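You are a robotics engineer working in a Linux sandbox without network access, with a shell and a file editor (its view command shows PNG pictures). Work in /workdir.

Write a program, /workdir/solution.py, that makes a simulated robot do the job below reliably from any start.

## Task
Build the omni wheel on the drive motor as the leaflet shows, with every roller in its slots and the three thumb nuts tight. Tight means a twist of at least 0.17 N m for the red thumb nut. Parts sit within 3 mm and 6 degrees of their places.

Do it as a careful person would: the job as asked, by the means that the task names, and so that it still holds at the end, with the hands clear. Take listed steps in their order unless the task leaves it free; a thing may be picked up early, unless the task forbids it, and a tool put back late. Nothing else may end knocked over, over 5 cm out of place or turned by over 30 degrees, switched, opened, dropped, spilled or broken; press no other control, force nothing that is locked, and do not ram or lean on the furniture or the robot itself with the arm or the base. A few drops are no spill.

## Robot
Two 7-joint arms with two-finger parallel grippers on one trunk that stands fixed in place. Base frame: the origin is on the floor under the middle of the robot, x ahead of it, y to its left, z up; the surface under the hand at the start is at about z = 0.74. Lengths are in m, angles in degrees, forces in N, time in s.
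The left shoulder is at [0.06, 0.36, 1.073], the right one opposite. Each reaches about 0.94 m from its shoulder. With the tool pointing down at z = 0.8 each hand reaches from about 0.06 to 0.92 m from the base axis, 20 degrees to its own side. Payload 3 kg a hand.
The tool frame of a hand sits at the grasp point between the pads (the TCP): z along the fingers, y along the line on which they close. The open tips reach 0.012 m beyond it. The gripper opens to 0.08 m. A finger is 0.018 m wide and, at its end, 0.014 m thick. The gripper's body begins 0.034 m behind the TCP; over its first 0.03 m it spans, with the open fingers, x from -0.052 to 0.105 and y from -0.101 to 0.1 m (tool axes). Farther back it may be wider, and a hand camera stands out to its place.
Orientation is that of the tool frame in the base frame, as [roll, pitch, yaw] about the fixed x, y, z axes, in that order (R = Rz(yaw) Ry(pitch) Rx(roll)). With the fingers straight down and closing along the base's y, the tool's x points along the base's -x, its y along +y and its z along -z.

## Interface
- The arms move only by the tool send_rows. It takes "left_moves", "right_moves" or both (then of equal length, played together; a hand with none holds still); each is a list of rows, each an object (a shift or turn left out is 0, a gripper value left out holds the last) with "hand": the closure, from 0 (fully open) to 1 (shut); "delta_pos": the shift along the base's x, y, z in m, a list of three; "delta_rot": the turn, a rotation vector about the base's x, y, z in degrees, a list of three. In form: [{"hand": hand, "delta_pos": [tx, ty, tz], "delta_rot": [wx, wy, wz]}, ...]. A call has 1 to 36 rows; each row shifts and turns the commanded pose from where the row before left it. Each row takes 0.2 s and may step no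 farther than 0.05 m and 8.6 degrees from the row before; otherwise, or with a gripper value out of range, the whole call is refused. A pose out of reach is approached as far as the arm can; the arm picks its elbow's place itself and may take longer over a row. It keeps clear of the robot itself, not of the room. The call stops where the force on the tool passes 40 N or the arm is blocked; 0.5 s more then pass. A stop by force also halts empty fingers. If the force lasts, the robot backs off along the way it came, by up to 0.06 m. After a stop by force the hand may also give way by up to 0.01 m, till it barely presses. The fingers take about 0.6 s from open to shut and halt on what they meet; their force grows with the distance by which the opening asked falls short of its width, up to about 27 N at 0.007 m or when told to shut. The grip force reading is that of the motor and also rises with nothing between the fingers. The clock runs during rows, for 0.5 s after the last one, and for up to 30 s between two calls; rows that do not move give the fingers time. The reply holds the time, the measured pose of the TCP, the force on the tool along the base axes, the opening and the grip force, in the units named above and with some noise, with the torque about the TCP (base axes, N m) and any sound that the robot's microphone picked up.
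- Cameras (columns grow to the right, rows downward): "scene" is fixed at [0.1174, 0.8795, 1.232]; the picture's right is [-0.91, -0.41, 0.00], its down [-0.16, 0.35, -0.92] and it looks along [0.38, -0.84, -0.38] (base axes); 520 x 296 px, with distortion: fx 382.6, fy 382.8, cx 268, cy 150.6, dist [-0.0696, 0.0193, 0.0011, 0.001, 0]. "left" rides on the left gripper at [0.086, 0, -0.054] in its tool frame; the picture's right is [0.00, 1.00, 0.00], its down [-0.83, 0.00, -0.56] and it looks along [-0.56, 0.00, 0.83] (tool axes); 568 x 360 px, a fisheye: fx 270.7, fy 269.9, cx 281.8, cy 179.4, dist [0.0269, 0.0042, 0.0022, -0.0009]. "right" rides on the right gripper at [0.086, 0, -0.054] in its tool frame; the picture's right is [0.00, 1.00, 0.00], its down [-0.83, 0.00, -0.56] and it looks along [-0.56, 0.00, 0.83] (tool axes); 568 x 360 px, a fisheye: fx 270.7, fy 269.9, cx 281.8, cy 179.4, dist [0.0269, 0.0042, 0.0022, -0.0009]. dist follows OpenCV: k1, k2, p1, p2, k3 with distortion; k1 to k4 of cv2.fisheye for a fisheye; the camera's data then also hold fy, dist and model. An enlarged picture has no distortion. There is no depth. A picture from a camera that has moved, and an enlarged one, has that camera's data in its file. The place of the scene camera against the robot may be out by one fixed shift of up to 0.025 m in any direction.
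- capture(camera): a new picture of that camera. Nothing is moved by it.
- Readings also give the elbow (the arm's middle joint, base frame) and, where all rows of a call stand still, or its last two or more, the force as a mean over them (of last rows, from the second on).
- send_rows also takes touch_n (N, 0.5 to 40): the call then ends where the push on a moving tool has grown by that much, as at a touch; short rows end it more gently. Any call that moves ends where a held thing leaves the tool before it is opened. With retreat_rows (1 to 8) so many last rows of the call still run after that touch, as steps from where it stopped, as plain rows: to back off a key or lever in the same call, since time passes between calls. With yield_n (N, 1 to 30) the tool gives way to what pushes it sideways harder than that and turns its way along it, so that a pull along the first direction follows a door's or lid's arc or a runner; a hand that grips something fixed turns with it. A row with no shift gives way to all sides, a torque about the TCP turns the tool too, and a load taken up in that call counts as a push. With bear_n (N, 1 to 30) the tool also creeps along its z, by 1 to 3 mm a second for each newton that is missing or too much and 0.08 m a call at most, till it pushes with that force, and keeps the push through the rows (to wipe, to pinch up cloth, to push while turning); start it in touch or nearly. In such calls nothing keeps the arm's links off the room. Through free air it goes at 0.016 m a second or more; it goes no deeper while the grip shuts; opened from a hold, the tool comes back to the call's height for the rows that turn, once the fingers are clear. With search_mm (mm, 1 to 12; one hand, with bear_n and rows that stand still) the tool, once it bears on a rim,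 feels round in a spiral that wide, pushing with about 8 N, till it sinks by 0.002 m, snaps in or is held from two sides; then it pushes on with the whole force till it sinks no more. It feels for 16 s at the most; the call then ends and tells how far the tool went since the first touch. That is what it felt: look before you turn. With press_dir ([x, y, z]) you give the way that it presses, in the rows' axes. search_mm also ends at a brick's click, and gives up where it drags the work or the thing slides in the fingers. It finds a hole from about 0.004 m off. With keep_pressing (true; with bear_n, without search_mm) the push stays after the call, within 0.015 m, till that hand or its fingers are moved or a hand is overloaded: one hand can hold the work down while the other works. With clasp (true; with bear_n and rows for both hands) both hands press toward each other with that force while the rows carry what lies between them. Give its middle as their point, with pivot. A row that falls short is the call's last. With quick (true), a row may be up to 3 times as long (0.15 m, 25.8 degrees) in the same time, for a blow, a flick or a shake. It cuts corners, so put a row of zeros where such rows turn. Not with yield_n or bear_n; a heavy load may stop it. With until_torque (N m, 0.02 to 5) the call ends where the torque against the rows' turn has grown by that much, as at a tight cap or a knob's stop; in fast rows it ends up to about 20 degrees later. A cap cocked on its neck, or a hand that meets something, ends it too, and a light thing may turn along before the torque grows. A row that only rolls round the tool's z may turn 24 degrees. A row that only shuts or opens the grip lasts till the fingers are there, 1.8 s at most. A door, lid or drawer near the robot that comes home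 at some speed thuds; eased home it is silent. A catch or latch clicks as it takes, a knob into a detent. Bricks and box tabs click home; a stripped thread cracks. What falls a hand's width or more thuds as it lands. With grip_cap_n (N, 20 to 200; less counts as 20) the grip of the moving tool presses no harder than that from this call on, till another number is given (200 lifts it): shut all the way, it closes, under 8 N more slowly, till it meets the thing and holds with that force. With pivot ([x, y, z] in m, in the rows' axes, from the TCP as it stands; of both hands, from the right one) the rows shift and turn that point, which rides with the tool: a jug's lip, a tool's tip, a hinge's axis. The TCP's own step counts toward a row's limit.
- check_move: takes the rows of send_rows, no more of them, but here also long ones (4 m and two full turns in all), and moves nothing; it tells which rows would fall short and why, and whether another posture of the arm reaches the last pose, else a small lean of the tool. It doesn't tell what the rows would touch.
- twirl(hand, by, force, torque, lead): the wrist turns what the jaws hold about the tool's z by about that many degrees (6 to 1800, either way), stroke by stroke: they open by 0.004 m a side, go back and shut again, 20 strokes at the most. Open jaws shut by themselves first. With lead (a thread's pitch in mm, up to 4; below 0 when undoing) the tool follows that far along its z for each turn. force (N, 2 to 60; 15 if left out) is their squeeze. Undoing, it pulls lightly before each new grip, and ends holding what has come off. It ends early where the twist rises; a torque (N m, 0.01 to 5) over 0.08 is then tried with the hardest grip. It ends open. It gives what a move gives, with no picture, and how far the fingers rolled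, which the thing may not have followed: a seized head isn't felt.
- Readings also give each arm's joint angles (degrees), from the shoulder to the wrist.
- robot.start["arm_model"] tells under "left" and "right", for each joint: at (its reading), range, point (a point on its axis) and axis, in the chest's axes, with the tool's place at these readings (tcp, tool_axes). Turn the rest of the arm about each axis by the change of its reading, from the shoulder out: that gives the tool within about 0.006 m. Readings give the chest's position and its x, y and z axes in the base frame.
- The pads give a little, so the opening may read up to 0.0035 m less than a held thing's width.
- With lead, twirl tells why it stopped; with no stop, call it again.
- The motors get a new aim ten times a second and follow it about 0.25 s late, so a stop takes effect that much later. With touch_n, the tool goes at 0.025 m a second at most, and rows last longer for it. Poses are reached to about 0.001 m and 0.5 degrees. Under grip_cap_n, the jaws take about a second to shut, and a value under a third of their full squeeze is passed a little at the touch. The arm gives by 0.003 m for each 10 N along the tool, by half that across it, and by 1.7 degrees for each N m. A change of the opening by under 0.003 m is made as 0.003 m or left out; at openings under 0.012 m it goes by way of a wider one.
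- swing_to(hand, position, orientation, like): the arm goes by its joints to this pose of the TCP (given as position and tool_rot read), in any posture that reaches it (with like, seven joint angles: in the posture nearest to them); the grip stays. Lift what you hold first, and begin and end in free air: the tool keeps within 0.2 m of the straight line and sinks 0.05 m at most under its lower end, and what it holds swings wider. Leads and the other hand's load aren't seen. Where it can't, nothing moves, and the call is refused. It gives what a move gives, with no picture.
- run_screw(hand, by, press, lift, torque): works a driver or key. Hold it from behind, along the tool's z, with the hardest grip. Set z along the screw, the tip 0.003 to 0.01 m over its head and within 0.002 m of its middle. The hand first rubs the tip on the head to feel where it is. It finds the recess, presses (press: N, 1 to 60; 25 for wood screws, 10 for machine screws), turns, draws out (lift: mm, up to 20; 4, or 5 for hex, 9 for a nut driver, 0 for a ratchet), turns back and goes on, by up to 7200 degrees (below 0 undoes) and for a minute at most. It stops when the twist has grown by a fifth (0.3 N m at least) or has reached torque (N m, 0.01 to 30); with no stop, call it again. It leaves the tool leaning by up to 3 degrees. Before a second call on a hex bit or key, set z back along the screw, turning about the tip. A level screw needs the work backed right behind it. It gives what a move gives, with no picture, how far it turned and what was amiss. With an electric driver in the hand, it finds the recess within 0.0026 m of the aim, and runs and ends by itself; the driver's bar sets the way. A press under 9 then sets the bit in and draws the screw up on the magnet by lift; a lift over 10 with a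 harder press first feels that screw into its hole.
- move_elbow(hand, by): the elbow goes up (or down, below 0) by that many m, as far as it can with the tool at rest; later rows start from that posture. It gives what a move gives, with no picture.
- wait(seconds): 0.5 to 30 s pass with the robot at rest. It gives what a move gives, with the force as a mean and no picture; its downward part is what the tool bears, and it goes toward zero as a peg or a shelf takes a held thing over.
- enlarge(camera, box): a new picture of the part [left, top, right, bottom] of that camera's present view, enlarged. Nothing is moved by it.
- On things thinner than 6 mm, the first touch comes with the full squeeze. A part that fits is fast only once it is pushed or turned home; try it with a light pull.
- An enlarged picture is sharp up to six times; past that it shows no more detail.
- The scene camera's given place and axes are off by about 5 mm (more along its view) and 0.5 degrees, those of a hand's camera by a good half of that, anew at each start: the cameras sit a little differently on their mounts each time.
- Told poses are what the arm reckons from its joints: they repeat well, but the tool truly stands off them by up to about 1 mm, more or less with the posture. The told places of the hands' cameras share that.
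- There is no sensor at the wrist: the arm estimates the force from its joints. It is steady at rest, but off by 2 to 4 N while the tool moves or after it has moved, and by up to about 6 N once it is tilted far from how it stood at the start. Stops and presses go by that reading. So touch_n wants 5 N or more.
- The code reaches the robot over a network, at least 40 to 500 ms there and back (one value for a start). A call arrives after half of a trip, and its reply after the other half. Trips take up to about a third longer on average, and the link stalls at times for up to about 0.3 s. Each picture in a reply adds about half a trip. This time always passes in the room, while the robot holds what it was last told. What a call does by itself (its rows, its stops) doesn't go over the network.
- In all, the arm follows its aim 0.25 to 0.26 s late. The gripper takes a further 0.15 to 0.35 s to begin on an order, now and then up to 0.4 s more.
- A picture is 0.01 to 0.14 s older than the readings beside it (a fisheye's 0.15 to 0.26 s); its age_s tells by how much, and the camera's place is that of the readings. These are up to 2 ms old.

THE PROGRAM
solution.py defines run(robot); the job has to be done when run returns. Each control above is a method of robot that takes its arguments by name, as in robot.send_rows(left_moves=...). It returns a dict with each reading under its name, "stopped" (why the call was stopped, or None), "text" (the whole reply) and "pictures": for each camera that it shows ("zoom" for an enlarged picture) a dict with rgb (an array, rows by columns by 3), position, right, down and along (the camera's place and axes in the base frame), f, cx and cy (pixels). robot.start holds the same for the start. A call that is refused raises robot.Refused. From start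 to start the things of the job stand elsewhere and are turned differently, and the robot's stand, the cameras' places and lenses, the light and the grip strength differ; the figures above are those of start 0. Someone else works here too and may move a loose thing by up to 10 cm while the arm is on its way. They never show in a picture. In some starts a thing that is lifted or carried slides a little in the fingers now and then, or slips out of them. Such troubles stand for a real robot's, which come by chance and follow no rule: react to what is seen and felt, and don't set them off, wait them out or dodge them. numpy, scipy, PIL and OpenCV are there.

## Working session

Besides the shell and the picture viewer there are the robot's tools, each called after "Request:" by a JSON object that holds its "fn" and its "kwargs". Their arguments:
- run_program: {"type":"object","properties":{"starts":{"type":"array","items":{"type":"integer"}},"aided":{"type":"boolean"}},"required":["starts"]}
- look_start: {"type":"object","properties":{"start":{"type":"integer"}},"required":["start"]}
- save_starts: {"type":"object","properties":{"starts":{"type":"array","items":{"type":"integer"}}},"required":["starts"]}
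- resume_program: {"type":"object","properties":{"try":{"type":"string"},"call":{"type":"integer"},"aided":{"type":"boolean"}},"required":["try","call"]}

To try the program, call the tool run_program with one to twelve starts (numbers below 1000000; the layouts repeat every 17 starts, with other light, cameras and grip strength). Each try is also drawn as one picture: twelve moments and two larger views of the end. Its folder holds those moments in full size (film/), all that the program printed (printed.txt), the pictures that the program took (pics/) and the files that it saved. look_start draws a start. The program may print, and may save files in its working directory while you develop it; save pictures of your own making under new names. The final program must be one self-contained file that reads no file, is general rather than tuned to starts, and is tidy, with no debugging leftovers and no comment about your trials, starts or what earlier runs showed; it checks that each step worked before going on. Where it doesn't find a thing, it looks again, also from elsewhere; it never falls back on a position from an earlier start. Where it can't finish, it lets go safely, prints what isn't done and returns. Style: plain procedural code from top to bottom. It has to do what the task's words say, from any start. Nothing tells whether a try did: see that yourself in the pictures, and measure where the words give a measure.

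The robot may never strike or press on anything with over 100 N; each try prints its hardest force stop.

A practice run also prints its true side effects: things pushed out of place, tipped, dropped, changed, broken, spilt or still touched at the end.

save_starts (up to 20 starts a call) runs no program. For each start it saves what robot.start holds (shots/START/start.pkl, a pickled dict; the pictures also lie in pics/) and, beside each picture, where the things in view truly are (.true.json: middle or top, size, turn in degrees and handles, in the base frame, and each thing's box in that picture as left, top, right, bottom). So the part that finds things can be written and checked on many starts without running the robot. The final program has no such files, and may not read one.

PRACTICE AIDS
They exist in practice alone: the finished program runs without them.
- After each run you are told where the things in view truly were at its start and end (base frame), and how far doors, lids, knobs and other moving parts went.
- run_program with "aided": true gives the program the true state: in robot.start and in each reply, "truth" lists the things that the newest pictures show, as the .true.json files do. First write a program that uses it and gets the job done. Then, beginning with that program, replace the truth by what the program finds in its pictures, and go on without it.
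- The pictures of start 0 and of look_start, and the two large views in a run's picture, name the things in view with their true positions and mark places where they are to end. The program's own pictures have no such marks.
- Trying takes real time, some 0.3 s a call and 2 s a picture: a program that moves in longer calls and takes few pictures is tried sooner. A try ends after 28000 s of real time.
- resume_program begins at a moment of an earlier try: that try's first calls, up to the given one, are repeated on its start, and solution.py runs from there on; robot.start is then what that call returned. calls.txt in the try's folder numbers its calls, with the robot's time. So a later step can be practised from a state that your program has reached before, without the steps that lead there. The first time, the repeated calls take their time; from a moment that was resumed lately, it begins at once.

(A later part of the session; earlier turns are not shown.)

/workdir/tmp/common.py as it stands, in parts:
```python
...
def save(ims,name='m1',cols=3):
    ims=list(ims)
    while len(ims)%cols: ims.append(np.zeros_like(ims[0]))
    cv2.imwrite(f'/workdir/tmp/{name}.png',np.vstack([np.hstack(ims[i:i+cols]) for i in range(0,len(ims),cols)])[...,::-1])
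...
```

```bash
cd /workdir; cat src/60_handling.py src/70_steps.py; cat dev/hooks.py dev/t1.py dev/t2.py
```

```text
# ---------------------------------------------------------------- picking and placing

def around(shape, pose, margin=0.012):
    """The corners of a box around a thing, to frame a picture."""
    cloud = placed(pose, shape["cloud"])
    return box(*zip(cloud.min(0) - [margin, margin, 0], cloud.max(0) + [margin, margin, 0]))


def turned_by(first, second):
    return np.degrees(Rotation.from_matrix(first[1] @ second[1].T).magnitude())


def refit(hand, views, shape, guess, spread, reach):
    return fit_closely(views[-1], shape, guess, spread, reach, standing_over(hand, placed(guess, shape["cloud"])[:, 2].max()))


def locate(hand, thing, guess, views):
    """Takes one more picture of a loose thing and gives its pose; if it is not there, looks around and gives up."""
    shape = thing["shape"]
    views.append(look(hand, around(shape, guess)))
    try:
        pose, quality = refit(hand, views[-1:], shape, guess, (0.004, 0.004, shape["sway"], 8), 0.006 if len(views) == 1 else 0.002)
    except Trouble:
        quality = 0.0
    if quality > 0.5:
        thing["pose"] = pose
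        return pose
    forget(thing)
    if len(views) > 1:
        move(hand, backed(tool(hand), 0.08))
    look_around(hand, guess[0], [shape])
    raise Trouble("the %s is not where it was" % shape["name"])


def look_around(hand, place, shapes):
    """Brings the things near a place up to date."""
    yaws = np.arange(-180, 180, 30)
    poses = [viewpoint(np.r_[place[:2], TABLE], 0.36, yaw, 20, 8) for yaw in yaws]
    joints, awkward = postures(hand, poses)
    travel(hand, poses[np.argmin(awkward + np.abs(joints[:, 6] - joint_angles(hand)[6]) / 300)])
    take_note(hand, look(hand, circle(0.19, TABLE, 12, place)), shapes)


def pick(choice):
    """Takes a loose thing in the chosen way and lifts it."""
    hand, thing, way = choice["hand"], choice["thing"], choice["way"]
    shape, views = thing["shape"], []
    travel(hand, backed(tool_at(choice["pose"], way["held"]), HOVER))
    set_fingers(hand, way["gap"])
    pose = choice["pose"]
    for distance in (0.035, 0.0):
        pose = locate(hand, thing, pose, views)
        grip = tool_at(pose, way["held"])
        if clearance(grip, way["gap"], obstacles(hand, [thing])) < 0.001:
            move(hand, backed(grip, HOVER))
            raise Trouble("there is no room to grip the %s that way" % shape["name"])
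        if move(hand, backed(grip, distance), 0.015) if distance else feel(hand, grip):
            move(hand, backed(grip, HOVER))
            raise Trouble("the fingers met something over the %s" % shape["name"])
    settle(hand, grip)
    width = set_fingers(hand, 0.0)
    if not -0.005 < width - way["width"] < 0.004:
        set_fingers(hand, way["gap"])
        move(hand, backed(grip, HOVER))
        raise Trouble("the grip on the %s closed to %.1f mm" % (shape["name"], 1000 * width))
    forget(thing)
    state["load"][hand] = {"shape": shape, "held": compose(inverse(tool(hand)), pose), "way": way, "width": width}
    move(hand, raised(tool(hand), 0.008), 0.004)
    move(hand, backed(raised(grip, 0.008), HOVER))


def check_load(hand):
    load = state["load"][hand]
    if opening(hand) < load["width"] - 0.004:
        state["load"][hand] = None
        raise Trouble("the %s slipped out of the fingers" % load["shape"]["name"])


def measure_load(hand, more=()):
    """Sees how the thing lies in the fingers. The picture shows more points too, and is returned."""
    load = state["load"][hand]
    guess = compose(tool(hand), load["held"])
    view = look(hand, np.vstack([around(load["shape"], guess, 0.004), *more]))
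    check_load(hand)
    pose, quality = fit_closely(view, load["shape"], compose(view["tool"], load["held"]), (0.002, 0.002, 4, 3), 0.003)
    if quality < 0.4:
        raise Trouble("the %s is not seen well in the fingers" % load["shape"]["name"])
    load["held"] = compose(inverse(view["tool"]), pose)
    return view


def let_go(hand):
    way = state["load"][hand]["way"]
    set_fingers(hand, way["gap"])
    state["load"][hand] = None
    move(hand, raised(tool(hand), 0.012), 0.006)


def lower(hand, seat, entry):
    """Brings the load down onto its seat, which it begins to enter this far above; tells how far over it it stays."""
    load = state["load"][hand]
    for height in (entry + 0.016, entry + 0.004):
        goal = tool_at(seat, load["held"])
        if height > entry + 0.01:
            stopped = move(hand, raised(goal, height), 0.012)
            measure_load(hand)
        else:
            stopped = feel(hand, raised(goal, height))
        if stopped:
            return height
    settle(hand, raised(goal, height))
    drop = release_height(goal, load["way"]["gap"], obstacles(hand), load["shape"]["drop"] + 0.004)
    if not np.isfinite(drop):
        return height
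    feel(hand, raised(goal, drop))
    check_load(hand)
    return tool(hand)[0][2] - goal[0][2] - drop


# ---------------------------------------------------------------- the steps of the leaflet

def level(z, angle=0.0, centre=(0.0, 0.0)):
    return np.r_[centre[:2], z], rot_z(angle)


def roller_seats(plate):
    """The six roller places of a mounted plate, in the motor's frame."""
    angles = plate["shape"]["gaps_at"] + 60 * np.arange(6)
    return [compose(plate["pose"], (ROLLER_CIRCLE * direction(angle) - POCKET_SINK * UP, rot_z(angle + 90) @ rot_y(90)))
            for angle in angles]


def inspect(hand, shape, seat):
    """Looks at a part on the wheel; gives its pose and how well that fits the picture."""
    view = look(hand, around(shape, seat))
    return refit(hand, [view], shape, seat, (0.002, 0.003, 3, 3), 0.003)


def put_on(shape, seats, entry):
    """Mounts one part of this shape on one of the seats, given in the motor's frame. Returns that seat's number."""
    choice = plan(loose(shape), lambda hand: [compose(state["motor"][hand], seat) for seat in seats], True)
    if not choice:
        raise Trouble("no way was found to mount a %s" % shape["name"])
    hand, seat = choice["hand"], choice["seat"]
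    pick(choice)
    travel(hand, raised(tool_at(seat, choice["way"]["held"]), max(entry + 0.035, TABLE + STUD_TOP + 0.04 - seat[0][2])))
    if shape is ROLLER:
        plate = [part for part in state["built"] if "gaps_at" in part["shape"]][-1]
        guess = compose(state["motor"][hand], plate["pose"])
        view = measure_load(hand, [placed(guess, circle(0.06, 0.0, 12))])
        hiding = standing_over(hand, guess[0][2]) + [placed(compose(view["tool"], state["load"][hand]["held"]), ROLLER["cloud"])]
        pose, quality = fit(view, plate["shape"], guess, (0.001, 0.0005, 0.3, 1.5), 0.002, hiding)
        if quality > 0.5:
            seat = compose(pose, compose(inverse(guess), seat))
            plate["pose"] = compose(inverse(state["motor"][hand]), pose)
    else:
        measure_load(hand)
    short = lower(hand, seat, entry)
    if shape is NUT:
        return hand, seat, choice["number"]
    let_go(hand)
    move(hand, raised(tool(hand), 0.075))
    pose, quality = inspect(hand, shape, seat)
    state["built"].append({"shape": shape, "pose": compose(inverse(state["motor"][hand]), pose if "gaps_at" in shape else seat)})
    return hand, seat, choice["number"]


BUSH["drop"], GREY["drop"], ORANGE["drop"], WHITE["drop"], RING["drop"], ROLLER["drop"], NUT["drop"] = 0.032, 0.002, 0.002, 0.011, 0.003, 0.004, 0.002
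for _s in (GREY, ORANGE, WHITE, RING): _s["sway"] = 2

import pickle as _pk, os as _os, base64 as _b64, zlib as _z, time as _t
np.set_printoptions(precision=1, suppress=True, linewidth=200)
_n = [0]; _calls = [0]; _log = open('log.txt', 'w')
def say(*a):
    print('%6.1f c%d' % (state['reading']['time_s'], _calls[0]), *a, file=_log, flush=True)
def _wrap(name):
    def deco(f):
        old = globals()[name]
        globals()[name] = lambda *a, **k: f(old, *a, **k)
    return deco
def _rel(p, q):
    return '%s mm %s deg' % ((p[0] - q[0]) * 1000, Rotation.from_matrix(p[1] @ q[1].T).as_rotvec(degrees=True))
@_wrap('look')
def _(old, hand, points):
    v = old(hand, points); _calls[0] += 1
    d = dict(v); d['image'] = np.clip(np.round(v['image']), 0, 255).astype(np.uint8); d['side'] = hand; d['time'] = state['reading']['time_s']
    d['opening'] = opening(hand); d['mount'] = state['mount'][hand].copy(); d['points'] = np.asarray(points); d['state'] = _snap(False)
    d['image'] = cv2.imencode('.png', d['image'])[1]
    _pk.dump(d, open('v%03d.pkl' % _n[0], 'wb')); v['n'] = _n[0]; _n[0] += 1
    return v
@_wrap('command')
def _(old, name, **k):
    try: r = old(name, **k)
    except Exception as e:
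        say('REFUSED', name, e); raise
    _calls[0] += 1
    if r['stopped'] or name == 'twirl' or 'search_mm' in k or 'ound' in r['text'] or 'hear' in r['text']:
        say('  !', name, (r['stopped'] or '')[:90], '|', ' / '.join(l for l in r['text'].split('\n') if not l.startswith(('left', 'right', 'chest', 'time_s', 'stopped'))))
    return r
@_wrap('fit_closely')
def _(old, view, shape, guess, *a, **k):
    p, q = old(view, shape, guess, *a, **k)
    if not _quiet[0]:
        say('  fit v%s %s q=%.2f' % (view.get('n'), shape['name'], q), _rel(p, guess))
        _pk.dump((shape['name'], guess, p, q), open('f%03d.pkl' % view.get('n'), 'ab'))
    return p, q
_quiet = [0]
@_wrap('take_note')
def _(old, hand, view, shapes):
    _quiet[0] = 1
    try: old(hand, view, shapes)
    finally: _quiet[0] = 0
    say('note v%d' % view['n'], [(s['colour'], len(loose(s))) for s in shapes])
@_wrap('feel')
def _(old, hand, pose, *a, **k):
    r = old(hand, pose, *a, **k); say('  feel', _rel(tool(hand), pose), 'F', state['reading'][hand + '_wrist_force']); return r
@_wrap('settle')
def _(old, hand, pose):
    c = _calls[0]; old(hand, pose)
    if _calls[0] > c: say('  settle', _calls[0] - c, _rel(tool(hand), pose))
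@_wrap('set_fingers')
def _(old, hand, w):
    r = old(hand, w)
    if w == 0: say('  shut', r, state['reading'][hand + '_gripper_force'], state['reading'][hand + '_wrist_force'])
    return r
@_wrap('pick')
def _(old, c):
    g = tool_at(c['pose'], c['way']['held'])
    say('PICK', c['thing']['shape']['name'], c['hand'], 'cost %.2f' % c['cost'], c['pose'][0] * 1000, 'lean %.0f yaw %.0f' % (lean_of(g[1][:, 2]), heading(-g[1][:, 0])), 'seat', c['number'], 'w', c['way']['width'], postures(c['hand'], [g])[0][0].round())
    return old(c)
@_wrap('lower')
def _(old, hand, seat, entry):
    r = old(hand, seat, entry); l = state['load'][hand]
    say('  lowered short %.1f' % (r * 1000), 'load-seat', _rel(compose(tool(hand), l['held']), seat), 'held', _rel(l['held'], l['way']['held'])); return r
_SH = {s['name']: s for s in SHAPES}
def _conv(x, to):
    if isinstance(x, dict):
        if to and x.get('name') in _SH and 'outline' in x: return '@' + x['name']
        return {k: _conv(v, to) for k, v in x.items()}
    if isinstance(x, list): return [_conv(v, to) for v in x]
    if not to and isinstance(x, str) and x.startswith('@'): return _SH[x[1:]]
    return x
def _snap(full=True):
    s = _conv({k: v for k, v in state.items() if k not in ('robot', 'reading') and (full or k != 'bare')}, True)
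    if full:
        st = state['robot'].start
        s['_start'] = {k: st[k] for k in ('arm_model', 'chest position', 'chest axes')}
        s['_start']['pictures'] = {h: dict(st['pictures'][h], rgb=np.zeros(st['pictures'][h]['rgb'].shape[:2] + (0,))) for h in HANDS}
    return s
def checkpoint(tag):
    _pk.dump(_snap(), open('c%04d.pkl' % _calls[0], 'wb')); say('CHECKPOINT', tag)
def restore(robot, blob, calls):
    s = _conv(_pk.loads(_z.decompress(_b64.b64decode(blob))), False)
    reading = dict(robot.start); robot.start.update(s.pop('_start')); _calls[0] = calls
    state.update(s, robot=robot, reading=reading)
    command('wait', seconds=0.5)
def attempt(f, *a):
    for k in range(3):
        try: return f(*a)
        except Trouble as e:
            say('TROUBLE', e)
            if any(state['load'].values()): raise
    raise Trouble('gave up')
def run(robot):
    state.update(robot=robot, reading=robot.start, mount={h: np.zeros(6) for h in HANDS}, load={h: None for h in HANDS},
                 motor={}, things=[], built=[], bare=[])
    rows=[{'delta_pos':[0,0,0.04]}]*4
    command('send_rows',left_moves=rows,right_moves=rows)
    find_motor_and_leaflet()
    for h in ('right','left'):
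        calibrate(h,0); say('CAL',h,state['mount'][h][:3]*1000,np.degrees(state['mount'][h][3:]),state['motor'][h][0]*1000,heading(state['motor'][h][1][:,0]))
    survey(SHAPES); checkpoint('survey')
    z=FLANGE_TOP
    attempt(put_on,BUSH,[level(z+BUSH_HEIGHT)],STUD_TOP-z); checkpoint('bush')
    for sh in (GREY,ORANGE,WHITE,RING):
        attempt(put_on,sh,[level(z+sh['height'])],STUD_TOP-z); z+=sh['height']; checkpoint(sh['name'])
        if sh in (GREY,ORANGE):
            plate=state['built'][-1]; free=list(range(6))
            while free:
                n=attempt(put_on,ROLLER,[roller_seats(plate)[k] for k in free],0.016)[2]; free.pop(n); checkpoint('roller')
    h,seat,n=attempt(put_on,NUT,[level(STUD_TOP+NUT_HEIGHT,0,s) for s in STUDS],0.0); checkpoint('nut on stud')
def run(robot):
    try: run2(robot)
    except Exception:
        import traceback; say(traceback.format_exc()); print('crash')
def rep(h,tag):
    r=state['reading']; say(tag,'p',placed(inverse(state['motor'][h]),tool(h)[0])*1000,'q',joint_angles(h)[[2,6]].round(),'F',r[h+'_wrist_force'],'T',r[h+'_torque'][2],'o',opening(h))
def roll(a,n=None): 
    n=n or int(np.ceil(abs(a)/23.9)); return [{'delta_rot':[0,0,a/n]}]*n
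def steps(h,tag,n=8,a=-3):
    T=[command('send_rows',**{h+'_moves':roll(a,1)})[h+'_torque'][2] for j in range(n)]; say(tag,T,'mean %.2f'%np.mean(T[2:]))
def run2(robot):
    restore(robot,BLOB,CALLS)
    for t in loose(NUT): t['pose']=(np.r_[t['pose'][0][:2],0.756],np.eye(3))
    free=list(STUDS)
    for k in range(2):
        c=plan(loose(NUT),lambda h:[compose(state['motor'][h],level(STUD_TOP+NUT_HEIGHT,0,s)) for s in free],True)
        h,seat=c['hand'],c['seat']; free.pop(c['number'])
        back=lambda q7: 100-side(h)*(q7+45)
        q7=postures(h,[tool_at(seat,c['way']['held'])])[0][0,6]; seat=(seat[0],rot_z(back(q7))@seat[1])
        pick(c); travel(h,raised(tool_at(seat,c['way']['held']),0.025)); measure_load(h); lower(h,seat,0.0); rep(h,'at tip'); checkpoint('tip')
        for j in range(9):
            move(h,raised(tool(h),-0.001)); rep(h,'down')
            if state['reading'][h+'_wrist_force'][2]>4: break
        down=0
        for j in range(16):
            r=command('send_rows',**{h+'_moves':roll(-190)},until_torque=0.3); rep(h,'stroke')
            if down or r['stopped']: steps(h,'held'); look(h,around(NUT,(tool(h)[0],np.eye(3))))
            if down>=3: break
            command('send_rows',**{h+'_moves':[{'hand':1-0.034/0.08}]+roll(back(joint_angles(h)[6]))}); 
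            v=look(h,around(NUT,(tool(h)[0],np.eye(3))))
            p,q=fit_closely(v,NUT,(placed(tool(h),[0,0,0.0005]),np.eye(3)),(0.003,0.003,1,8),0.003)
            at=placed(inverse(state['motor'][h]),p[0]); say('nut at',at*1000,'q %.2f'%q,'tool off',(tool(h)[0]-p[0])*1000,joint_angles(h)[[2,6]].round())
            down+=at[2]<0.1373
            move(h,(p[0],rot_z(heading(-tool(h)[1][:,0]))@DOWN)); set_fingers(h,0.0)
        set_fingers(h,0.034); steps(h,'open')
        let_go(h); move(h,raised(tool(h),0.05)); rep(h,'free'); look(h,around(NUT,seat,0.03))
        state['built'].append({'shape':NUT,'pose':compose(inverse(state['motor'][h]),raised(seat,-0.01))}); checkpoint('nut')
```

```bash
cd /workdir; ls runs shots; cat tmp/lg.sh tmp/sh.py tmp/common.py tmp/mock.py tmp/plan_test.py blob.py; ls runs/015*; ls shots/3 shots/3/pics
```

```text
runs:
002_start1
003_start3
004_start11
005_start11
006_start0
006_start16
006_start8
007_start0
007_start1
008_start1
009_start1
009_start10
009_start11
009_start12
009_start13
009_start14
009_start2
009_start3
009_start6
009_start9
010_start1
010_start11
010_start2
011_start1
011_start2
012_start1
013_start1
014_start1
015_start1

shots:
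0
1
10
11
12
13
14
15
16
2
3
4
5
6
7
8
9
#!/bin/sh
# brief log
grep -E "PICK|TROUBLE|lowered|!|note|REFUSED|shut|${2:-zzzz}" /workdir/runs/$1/log.txt | sed -E 's/the force on the tool changed by.*/touch/; s/star plate//; s/blue roller/roller/; s/  +/ /g' | cut -c1-170
# usage: sh.py run n n n ... [-r raw] : views with fits overlaid
import sys,os
exec(open('/workdir/tmp/common.py').read())
args=[a for a in sys.argv[1:] if not a.startswith('-')]
SH={s['name']:s for s in SHAPES+(MOTOR,)}
ims=[];run=None
for a in args:
    if not a.isdigit(): run=a; continue
    n=int(a); v=loadview(run,n); im=v['rgb'].copy()
    fn=f'/workdir/runs/{run}/f{n:03d}.pkl'
    if os.path.exists(fn) and '-r' not in sys.argv:
        f=open(fn,'rb')
        while True:
            try: name,g,p,q=pickle.load(f)
            except EOFError: break
            for pose,col in ((g,(0,255,0)),(p,(255,0,255))):
                if col[1] and '-g' not in sys.argv: continue
                pts=SH[name]['outline'](placed(inverse(pose),v['pose'][0]))[0]
                overlay(v,placed(pose,pts),im=im,col=col)
    cv2.putText(im,f'{run} v{n}',(5,18),0,0.55,(255,255,0),2); ims.append(im)
save(ims,'m1',min(3,len(ims)))
import glob,pickle,json,sys
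src=''.join(open(f).read() for f in sorted(glob.glob('/workdir/src/*.py')))
exec(compile(src,'sol','exec'))
np.set_printoptions(precision=2,suppress=True,linewidth=200)
MR=np.array([[0,1,0],[-0.8265,0,-0.563],[-0.563,0,0.8265]]).T; _U,_,_V=np.linalg.svd(MR);MR=_U@_V
def oldview(d,m=np.zeros(6)):
    A=np.array([d['right'],d['down'],d['along']]).T; U,_,V=np.linalg.svd(A); Rt=U@V@MR.T
    tool=(d['tool'][0],Rt); m=np.array(m,float)
    return dict(rgb=d['rgb'],image=cv2.GaussianBlur(d['rgb'].astype(np.float32),(0,0),0.8),f=d['f'],centre=np.array([d['cx'],d['cy']]),tool=tool,
       pose=compose(tool,(np.array([0.086,0,-0.0547])+m[:3]/1000,turn(np.radians(m[3:]))@MR)),hand=[])
def overlay(view,pts,sc=1,im=None,col=(255,0,255)):
    if im is None: im=cv2.resize(view['rgb'],None,fx=sc,fy=sc,interpolation=cv2.INTER_CUBIC)
    for q in project(view,pts): cv2.circle(im,tuple(np.round(np.clip(q+0.5,-999,2999)*sc*16-8).astype(int).tolist()),12,col,-1,cv2.LINE_AA,4)
    return im
def save(ims,name='m1',cols=3):
    ims=list(ims)
    while len(ims)%cols: ims.append(np.zeros_like(ims[0]))
    cv2.imwrite(f'/workdir/tmp/{name}.png',np.vstack([np.hstack(ims[i:i+cols]) for i in range(0,len(ims),cols)])[...,::-1])
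def truth(s): 
    return json.load(open(f'/workdir/shots/{s}/pics/000_left.true.json'))['things']

def loadview(run,n,mount=None):
    d=pickle.load(open(f'/workdir/runs/{run}/v{n:03d}.pkl','rb')); d['rgb']=d['image']=d['image'] if d['image'].ndim==3 else cv2.imdecode(d['image'],1); d['n']=n; d['image']=d['image'].astype(np.float32)
    if mount is not None: d['pose']=camera_on(d['tool'],mount)
    return d
def runtruth(run): return pickle.load(open(f'/workdir/runs/{run}/truth.pkl','rb'))
S9=[1,2,3,6,9,10,11,12,13,14]
import sys,pickle,json,numpy as np
G={}; exec(compile(open('/workdir/solution.py').read(),'solution.py','exec'),G)
from scipy.spatial.transform import Rotation
class Mock:
    Refused=RuntimeError
    def __init__(s,n):
        s.start=pickle.load(open(f'/workdir/shots/{n}/start.pkl','rb')); s.start['truth']=json.load(open(f'/workdir/shots/{n}/pics/000_left.true.json'))['things']; s.r=dict(s.start)
    def setp(s,h,p,R):
        j,a=G['postures'](h,[(p,R)]); s.r[h+'_position']=p; s.r[h+'_tool_rot']=Rotation.from_matrix(R).as_euler('xyz',degrees=True); s.r[h+'_joint angles']=j[0]
        if not np.isfinite(a[0]): print('  mock: out of reach',h,p,j[0])
    def send_rows(s,**k):
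        for h in ('left','right'):
            if h+'_moves' in k:
                p,R=G['tool'](h)
                for row in k[h+'_moves']:
                    p=p+row.get('delta_pos',0); R=Rotation.from_rotvec(row.get('delta_rot',[0,0,0]),degrees=True).as_matrix()@R
                s.setp(h,p,R)
        return dict(s.r)
    def swing_to(s,hand,position,orientation,like):
        s.setp(hand,np.array(position),Rotation.from_euler('xyz',orientation,degrees=True).as_matrix()); return dict(s.r)
    def wait(s,seconds): return dict(s.r)
    def enlarge(s,camera,box):
        A=G['tool'](camera)[1]@G['MOUNT'][1]; print('  box',box)
        return {'pictures':{'zoom':dict(rgb=np.zeros((8,8,3),np.uint8),right=A[:,0],down=A[:,1],along=A[:,2],f=500,cx=4,cy=4)}}
for n in sys.argv[1:]: G['run'](Mock(int(n)))
import sys,time,pickle,json,os
os.chdir('/workdir/tmp/junk')
exec(compile(open('/workdir/solution.py').read(),'solution.py','exec'))
class R: pass
for s in map(int,sys.argv[1:]):
    r=R(); r.start=pickle.load(open(f'/workdir/shots/{s}/start.pkl','rb'))
    state.update(robot=r, reading=r.start, mount={h: np.zeros(6) for h in HANDS}, load={h: None for h in HANDS},motor={}, things=[], built=[], bare=[])
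    V=[]
    for n in (2,0,1):
        d=pickle.load(open(f'/workdir/runs/009_start{s}/v{n:03d}.pkl','rb')); d['image']=d['image'].astype(np.float32); d['n']=n; h=d['side']
        C=pickle.load(open('/workdir/tmp/cal.pkl','rb')); d['pose']=camera_on(d['tool'],C[s,h][0]); V.append(d)
    state['leaflet']=find_leaflet(V[0]); state['motor']={h:C[s,h][1] for h in HANDS}
    for v in V: take_note(v['side'],v,SHAPES); note_bare_table(v)
    pickle.dump(_snap(),open(f'../world{s}.pkl','wb'))
    out=f"{s} {[len(loose(x)) for x in SHAPES]} bare {len(state['bare'])}: "
    def go(sh,seats):
        global out
        t=time.time(); c=plan(loose(sh),lambda h:[compose(state['motor'][h],x) for x in seats],True)
        if not c: out+=f" [{sh['colour']} NONE {[t['pose'][0][:2].round(2).tolist() for t in loose(sh)]}]".replace('array',''); state['built'].append(dict(shape=sh,pose=seats[0])); return 0
        out+=f" {sh['colour'][:2]}{c['hand'][0].upper()}{c['cost']:.1f}/{lean_of(tool_at(c['pose'],c['way']['held'])[1][:,2]):.0f}/{lean_of(tool_at(c['seat'],c['way']['held'])[1][:,2]):.0f}"+(f"({time.time()-t:.0f}s)" if time.time()-t>2 else '')
        forget(c['thing']); state['built'].append(dict(shape=sh,pose=seats[c['number']])); return c['number']
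    z=FLANGE_TOP; go(BUSH,[level(z+BUSH_HEIGHT)])
    for sh in (GREY,ORANGE,WHITE,RING):
        z+=sh['height']; go(sh,[level(z)])
        if sh in (GREY,ORANGE):
            seats=roller_seats(state['built'][-1])
            while seats: seats.pop(go(ROLLER,seats))
    seats=[level(z+NUT_HEIGHT,0,x) for x in STUDS]
    while seats: seats.pop(go(NUT,seats))
    print(out)
import sys,base64,zlib
run,call=sys.argv[1],int(sys.argv[2])
b=base64.b64encode(zlib.compress(open(f'/workdir/runs/{run}/c{call:04d}.pkl','rb').read())).decode()
open('/workdir/dev/blob.py','w').write(f"BLOB={b!r}\nCALLS={call}\n")
c0230.pkl
c0370.pkl
c0396.pkl
c0524.pkl
calls.txt
f000.pkl
f001.pkl
f002.pkl
f003.pkl
f004.pkl
f005.pkl
f006.pkl
f007.pkl
f008.pkl
f010.pkl
f011.pkl
f012.pkl
f013.pkl
f014.pkl
f015.pkl
f017.pkl
f019.pkl
f022.pkl
f023.pkl
f024.pkl
f025.pkl
f026.pkl
f027.pkl
f028.pkl
f029.pkl
f030.pkl
f031.pkl
f032.pkl
f033.pkl
f034.pkl
f035.pkl
f036.pkl
f038.pkl
f040.pkl
film
film.png
log.txt
pics
printed.txt
solution.py
v000.pkl
v001.pkl
v002.pkl
v003.pkl
v004.pkl
v005.pkl
v006.pkl
v007.pkl
v008.pkl
v009.pkl
v010.pkl
v011.pkl
v012.pkl
v013.pkl
v014.pkl
v015.pkl
v016.pkl
v017.pkl
v018.pkl
v019.pkl
v020.pkl
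v021.pkl
v022.pkl
v023.pkl
v024.pkl
v025.pkl
v026.pkl
v027.pkl
v028.pkl
v029.pkl
v030.pkl
v031.pkl
v032.pkl
v033.pkl
v034.pkl
v035.pkl
v036.pkl
v037.pkl
v038.pkl
v039.pkl
v040.pkl
v041.pkl
v042.pkl
shots/3:
pics
start.pkl

shots/3/pics:
000_left.json
000_left.png
000_left.true.json
000_right.json
000_right.png
000_right.true.json
000_scene.json
000_scene.png
000_scene.true.json
```

View /workdir/start0/pics/000_scene.png

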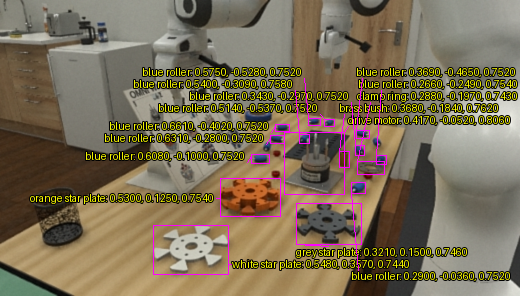

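```bash
cd /workdir; cat > tmp/ov.py <<'E'
exec(open('/workdir/tmp/common.py').read())
ims=[]
for s in map(int,sys.argv[1:]):
    for n in (0,2,1):
        d=pickle.load(open(f'/workdir/runs/009_start{s}/v{n:03d}.pkl','rb')); im=d['image'] if d['image'].ndim==3 else cv2.imdecode(d['image'],1)
        im=cv2.resize(im,(480,480),interpolation=cv2.INTER_AREA); cv2.putText(im,f'{s} v{n}',(5,18),0,0.55,(255,255,0),2); ims.append(im)
save(ims,'m1',3)
E
python3 tmp/ov.py 1 2 11; tmp/lg.sh 011_start2 | head -90; tail -5 runs/011_start2/log.txt
```

```text
 73.8 c39 note v9 [('orange', 1), ('grey', 1), ('white', 1), ('metal', 1), ('blue', 3), ('red', 0), ('brass', 0)]
 94.0 c46 note v10 [('orange', 1), ('grey', 1), ('white', 1), ('metal', 1), ('blue', 11), ('red', 2), ('brass', 1)]
 106.2 c50 note v11 [('orange', 1), ('grey', 1), ('white', 1), ('metal', 1), ('blue', 12), ('red', 3), ('brass', 1)]
 106.2 c50 PICK brass bush left cost 0.77 [358.5 -2.9 784.3] lean 1 yaw -61 seat 0 w 0.0248 [ 50. 21. 0. 142. -2. 17. -8.]
 138.0 c65 shut 0.0241 28.0 [0.4, 1.9, -0.7]
 159.9 c78 lowered short 0.9 load-seat [-0. 0.4 0.9] mm [-0.1 0.2 -0. ] deg held [-0.9 0.1 2. ] mm [-0.1 0.6 -0.2] deg
 165.9 c83 PICK grey left cost 0.83 [400.5 346. 753.7] lean 14 yaw 10 seat 0 w 0.072 [ 1. 20. 0. 149. 5. 25. 6.]
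 185.0 c95 shut 0.0706 27.4 [-0.1, 1.9, 2.0]
 205.1 c107 lowered short 0.7 load-seat [ 0. -0.3 0.7] mm [-0.4 0.2 -0. ] deg held [-0.1 0.3 0.1] mm [-0.1 0.1 0.4] deg
 211.1 c112 PICK roller left cost 0.38 [390.8 62.5 744.9] lean 0 yaw -2 seat 0 w 0.038 [ 42. 24. 0. 145. -1. 11. 41.]
 229.1 c123 shut 0.0369 27.9 [0.8, 1.6, 0.6]
 244.4 c133 lowered short -0.0 load-seat [-0.6 -0.5 0.7] mm [-0.4 0.2 0.1] deg held [ 0. 0.1 -0.3] mm [ 0.1 -0.1 -0.1] deg
 250.4 c138 PICK roller left cost 0.53 [ 477.1 -194.1 745.9] lean 0 yaw -60 seat 2 w 0.038 [53. 50. 0. 90. -0. 40. -6.]
 262.0 c145 note v28 [('blue', 11)]
 262.0 c145 TROUBLE the roller is not where it was
 262.0 c145 PICK roller left cost 0.58 [ 474.6 -199.7 752.2] lean 0 yaw -60 seat 4 w 0.038 [53. 50. 0. 89. -0. 41. -6.]
 282.1 c157 shut 0.0369 28.4 [0.3, 1.2, 0.4]
 300.1 c169 lowered short 0.4 load-seat [-0.1 -0.1 0.7] mm [ 0. 0.1 -0. ] deg held [-0.5 0.1 0.2] mm [0.5 0.4 0.1] deg
 306.4 c174 PICK roller left cost 0.53 [531.1 -56.9 751.3] lean 0 yaw -141 seat 1 w 0.038 [ 41. 41. 0. 107. -0. 32. -100.]
 324.9 c186 shut 0.0369 27.7 [1.6, 2.8, 0.1]
 340.4 c196 lowered short 0.2 load-seat [ 0.6 -0.3 0.8] mm [ 0.2 -0.1 -0.1] deg held [-0.4 0.1 -0.2] mm [-0. 0.2 0.2] deg
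 346.6 c201 PICK roller left cost 0.63 [626.2 98.4 745.6] lean 0 yaw 144 seat 2 w 0.038 [ 25. 41. 0. 108. 0. 31. -192.]
 367.3 c213 shut 0.0369 27.7 [1.0, 1.4, -1.1]
 386.9 c226 lowered short 0.6 load-seat [-0.8 0.7 1.4] mm [0.2 0.2 0.2] deg held [ 0.4 0.3 -0.2] mm [-0.3 -0. -0.3] deg
 393.4 c231 PICK roller left cost 0.56 [343.8 -92.5 747.9] lean 0 yaw 155 seat 0 w 0.038 [ 58. 31. 0. 128. 0. 21. -147.]
 412.0 c243 shut 0.0369 27.9 [2.3, 0.4, 0.5]
 427.3 c253 lowered short -0.1 load-seat [-0.1 -0.3 1. ] mm [-0.2 -0.1 0. ] deg held [-0.5 0.2 -0.3] mm [-0.7 -0.1 0.5] deg
 433.6 c258 PICK roller left cost 0.66 [ 435.3 -307.7 747.7] lean 0 yaw 128 seat 0 w 0.038 [ 61. 64. 0. 62. -0. 53. -172.]
 453.5 c270 shut 0.0369 28.0 [-0.3, 0.5, -1.3]
 471.0 c280 ! send_rows stopped in row 6 (left hand): touch
 471.0 c280 lowered short 3.2 load-seat [-0.3 0.2 3.2] mm [ 0. -0. 0.] deg held [0.4 0.1 0.4] mm [-0.3 0.4 -0.1] deg
 477.4 c285 PICK orange left cost 0.45 [599.4 351.9 767.1] lean 0 yaw 175 seat 0 w 0.072 [ 1. 28. 0. 134. 1. 18. -185.]
 496.2 c297 shut 0.0696 28.4 [1.9, 2.0, 0.9]
 517.2 c310 lowered short 0.2 load-seat [-0.2 -0.2 0.4] mm [-0.1 -0.2 -0.4] deg held [0.6 0.2 0.6] mm [-0.2 0. 0.4] deg
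 523.2 c315 PICK roller right cost 0.83 [ 694.5 -220.7 747.4] lean 0 yaw 19 seat 4 w 0.038 [ 12. 44. 0. 102. -0. 34. -7.]
 552.3 c330 shut 0.0371 28.0 [-1.1, -0.3, -0.1]
 572.4 c343 lowered short 0.9 load-seat [ 0.5 -0. 1.9] mm [ 0.3 0.1 -0.2] deg held [-0.6 -0.5 -0.5] mm [ 0.1 -0.1 0.2] deg
 578.5 c348 PICK roller right cost 1.12 [653.1 -11. 750.4] lean 18 yaw 148 seat 1 w 0.038 [ 32. 47. 0. 97. -32. 32. -89.]
 597.4 c360 shut 0.0371 28.0 [0.8, -0.3, 0.6]
 613.4 c370 lowered short -0.3 load-seat [ 0. -0.2 1.1] mm [-0.1 -0.1 -0.1] deg held [ 1.3 -0.5 -1. ] mm [-0.1 0.1 -0.1] deg
 619.4 c375 PICK roller right cost 0.58 [692.2 -5.2 746.7] lean 0 yaw 37 seat 3 w 0.038 [29. 56. 0. 79. 0. 45. -8.]
 637.9 c387 shut 0.0369 28.1 [0.4, 0.1, -0.6]
 656.7 c400 lowered short 0.5 load-seat [0.3 0.1 1.6] mm [ 0.2 -0.2 0.1] deg held [ 0.5 -0.6 -0.4] mm [ 0.2 -1.2 0.2] deg
 662.7 c405 PICK roller right cost 1.20 [436.8 4.6 745. ] lean 30 yaw 161 seat 1 w 0.038 [ 47. 31. 0. 128. -76. 28. -43.]
 681.9 c417 shut 0.0372 27.4 [-0.7, -1.0, 0.1]
 700.9 c430 lowered short 0.4 load-seat [ 0. -0.6 2.2] mm [-0.1 0. 0.3] deg held [ 0.2 -0.5 -1.3] mm [ 0. -0.3 -0.6] deg
 707.4 c435 TROUBLE no way was found to mount a roller
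 707.4 c435 TROUBLE no way was found to mount a roller
 707.4 c435 TROUBLE no way was found to mount a roller
 707.4 c435   fit v78 blue roller q=0.95 [-0.  -0.4  0.3] mm [-0.1  0.  -0. ] deg
 707.4 c435 CHECKPOINT roller
 707.4 c435 TROUBLE no way was found to mount a blue roller
 707.4 c435 TROUBLE no way was found to mount a blue roller
 707.4 c435 TROUBLE no way was found to mount a blue roller
```

View /workdir/tmp/m1.png

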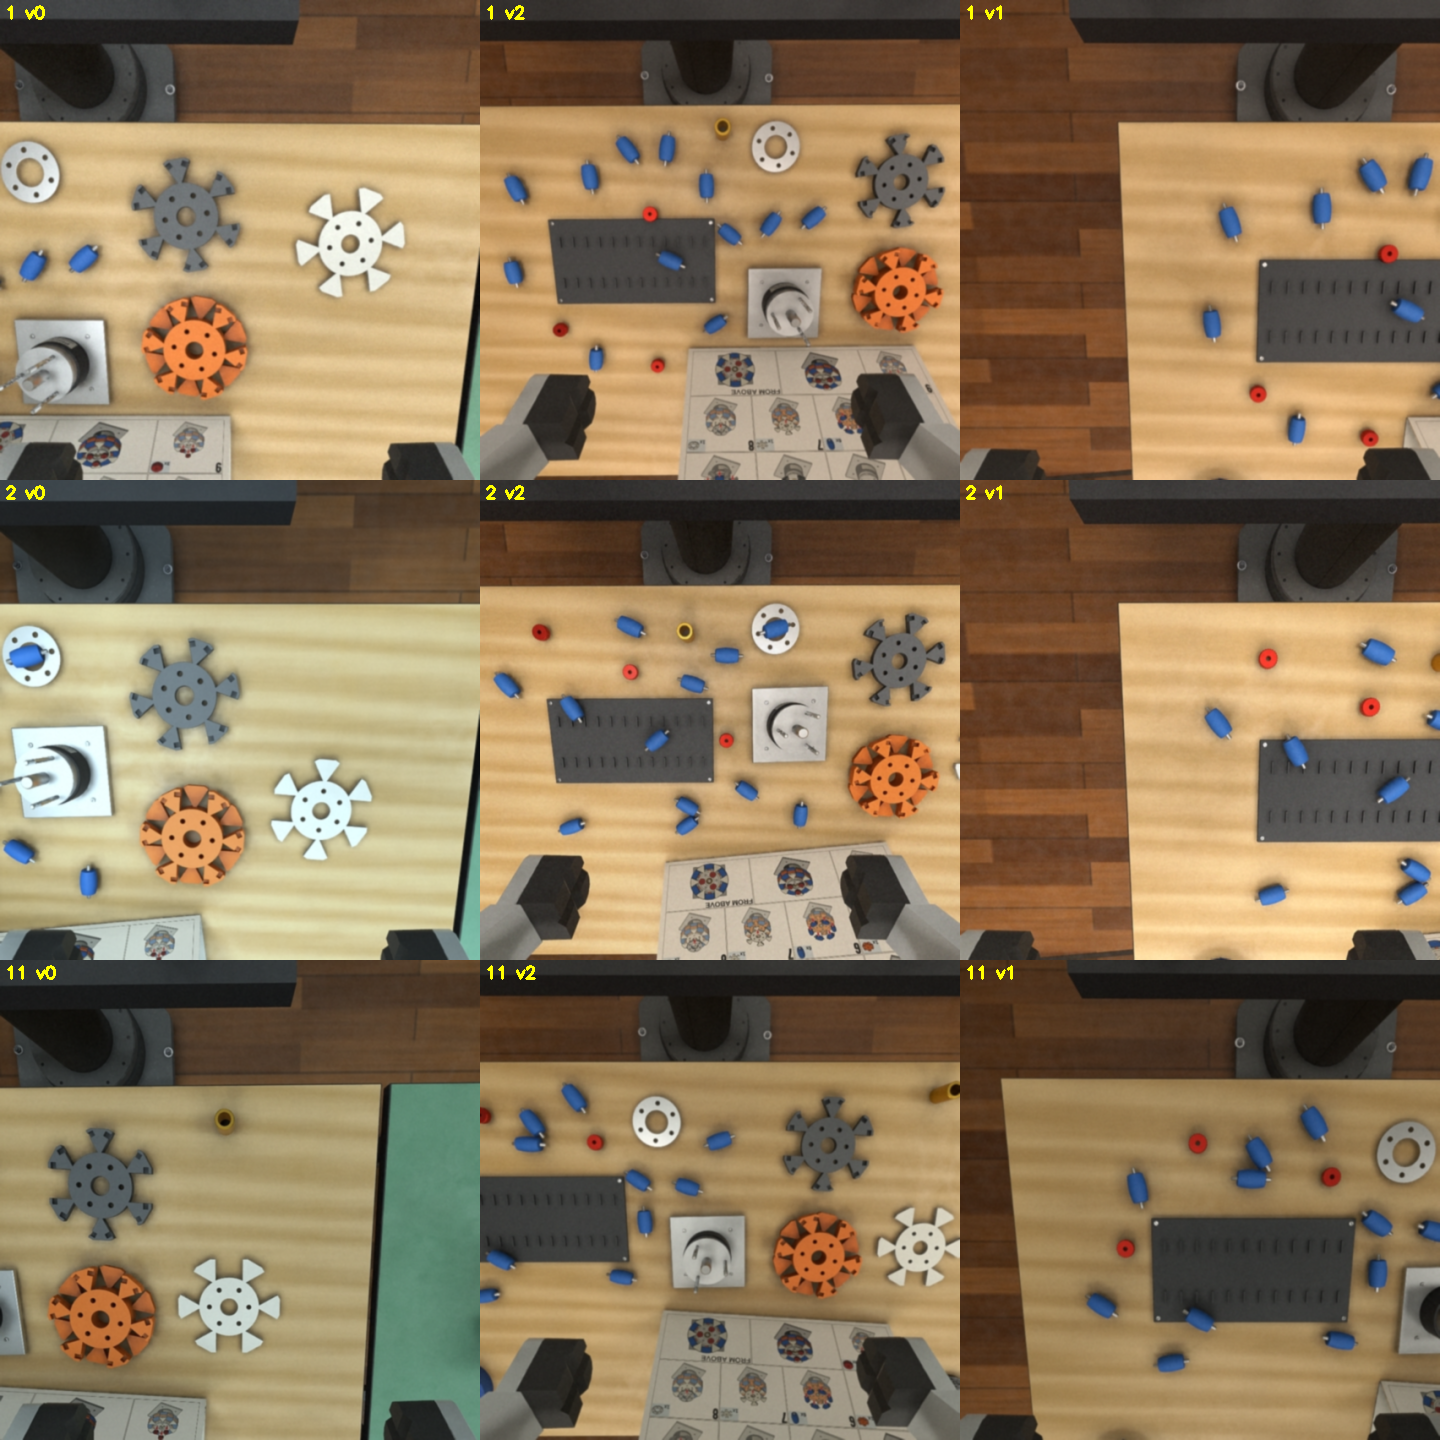

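```bash
cd /workdir; grep -E "held|open|stroke|nut at" runs/015_start1/log.txt | sed -E 's/  +/ /g' | cut -c1-150 | sed -n '18,42p'; grep -h -A0 "twirl" runs/014_start1/log.txt runs/013_start1/log.txt | cut -c1-420 | head; python3 tmp/sh.py -r 015_start1 16 18 20
```

```text
 434.1 c293 nut at [-15.2 25.1 138.5] q 0.95 tool off [0.1 0.3 0.2] [ 0. 40.]
 440.1 c296 stroke p [-15. 25.3 138.1] q [ 33. -135.] F [0.6, 0.4, -4.7] T -0.08 o 0.0234
 444.9 c299 nut at [-15.1 25.5 138.3] q 0.92 tool off [ 0. -0.4 0.5] [ 0. 40.]
 450.2 c302 stroke p [-15.1 25. 136.9] q [ 33. -135.] F [1.4, -5.5, -1.6] T -0.16 o 0.0227
 454.5 c305 nut at [-15.4 25.5 137.6] q 0.95 tool off [-0.3 0.7 0.3] [ 0. 39.]
 459.7 c308 stroke p [-15.4 25.3 137.1] q [ 33. -136.] F [-5.2, 2.0, 1.0] T -0.26 o 0.0231
 464.3 c311 nut at [-15.4 25.4 136.9] q 0.95 tool off [-0.1 -0.6 0.3] [-0. 40.]
 470.1 c314 stroke p [-15.1 24.4 137.1] q [ 33. -135.] F [-4.6, 4.8, 0.2] T -0.08 o 0.0227
 477.7 c322 held [-0.15, 0.16, 0.05, 0.01, 0.03, 0.04, 0.05, 0.17] mean 0.06
 483.7 c327 nut at [-15.4 25.8 136.6] q 0.94 tool off [ 0.1 -0.7 1.1] [ 0. 38.]
 487.8 c330 stroke p [-15.5 25.2 136.5] q [7. 2.] F [-0.2, -1.8, -0.2] T -0.02 o 0.0231
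 495.3 c338 held [-0.06, -0.09, 0.07, 0.07, -0.04, -0.21, -0.06, 0.12] mean -0.01
 500.3 c343 nut at [-15.5 25.7 136.5] q 0.96 tool off [-0.3 -0.4 -0. ] [-2. 49.]
 504.2 c346 stroke p [-15.7 25.7 136.6] q [ 3. 21.] F [1.2, -0.2, -0.9] T -0.29 o 0.0227
 511.8 c354 held [-0.02, 0.1, 0.12, 0.26, 0.13, 0.33, 0.04, -0.03] mean 0.14
 522.2 c365 open [0.0, -0.06, -0.08, -0.16, -0.04, -0.04, -0.1, -0.16] mean -0.10
 565.4 c396 lowered short 0.1 load-seat [ 0.3 -0.2 0.1] mm [0.1 0. 0.1] deg held [ 0.3 -0.3 -0.8] mm [-0.2 0.1 0.2] deg
 573.2 c402 stroke p [ 28.1 -0.2 142.2] q [-30. 32.] F [2.1, 3.6, 2.8] T -0.17 o 0.0227
 577.8 c405 nut at [ 27.8 0.5 142. ] q 0.95 tool off [-0.6 -1.6 -0.5] [ 1. -131.]
 582.8 c408 stroke p [ 28.7 2.1 141.1] q [-32. 45.] F [3.9, 0.0, 1.7] T -0.05 o 0.0227
 587.2 c411 nut at [ 27.8 0.6 141.5] q 0.95 tool off [-0.3 0.4 0.5] [ 2. -131.]
 592.4 c414 stroke p [ 28.4 0.9 141.5] q [-30. 46.] F [1.3, 0.1, 0.2] T -0.05 o 0.0231
 596.3 c417 nut at [ 27.9 0.5 140.8] q 0.96 tool off [ 0. -0.2 0.8] [ 2. -131.]
 601.3 c420 stroke p [ 28.3 1.3 140.4] q [-32. 45.] F [1.5, 0.0, 1.4] T -0.2 o 0.0234
 605.5 c423 nut at [ 27.7 0.4 140.4] q 0.98 tool off [0.1 0.2 0.3] [ 1. -131.]
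 392.4 c230   ! twirl None | fingers rolled: 720.0 / strokes: 7
 392.4 c230 twirled dz -1.3999999999999568 0.0353 [ -15.    28.4   34.3  113.3  -19.6   45.7 -147. ] [0.0, -1.9, -1.7]
--
 464.3 c233   ! twirl None | fingers rolled: 720.0 / strokes: 7
 464.3 c233 twirled dz -5.099999999999993 0.0357 [ -39.7   48.2   64.7  110.3  -50.7   58.4 -179.8] [-0.5, 1.5, 0.8]
 513.6 c236   ! twirl None | fingers rolled: 720.0 / strokes: 5
 513.6 c236 twirled dz -7.099999999999995 0.0353 [ -29.9   37.3   51.5  111.9  -36.6   50.5 -187.7] [-0.7, -0.2, -0.1]
 579.9 c239   ! twirl the twist at the wrist rose to the torque asked for | fingers rolled: 623.0 / strokes: 6 / stopped: the twist at the wrist rose to the torque asked for
 579.9 c239 twirled dz -6.49999999999995 0.0357 [ -2.2  26.3  20.9 112.9 -10.8  44.6 -51.2] [0.7, 1.2, -0.4]
--
```

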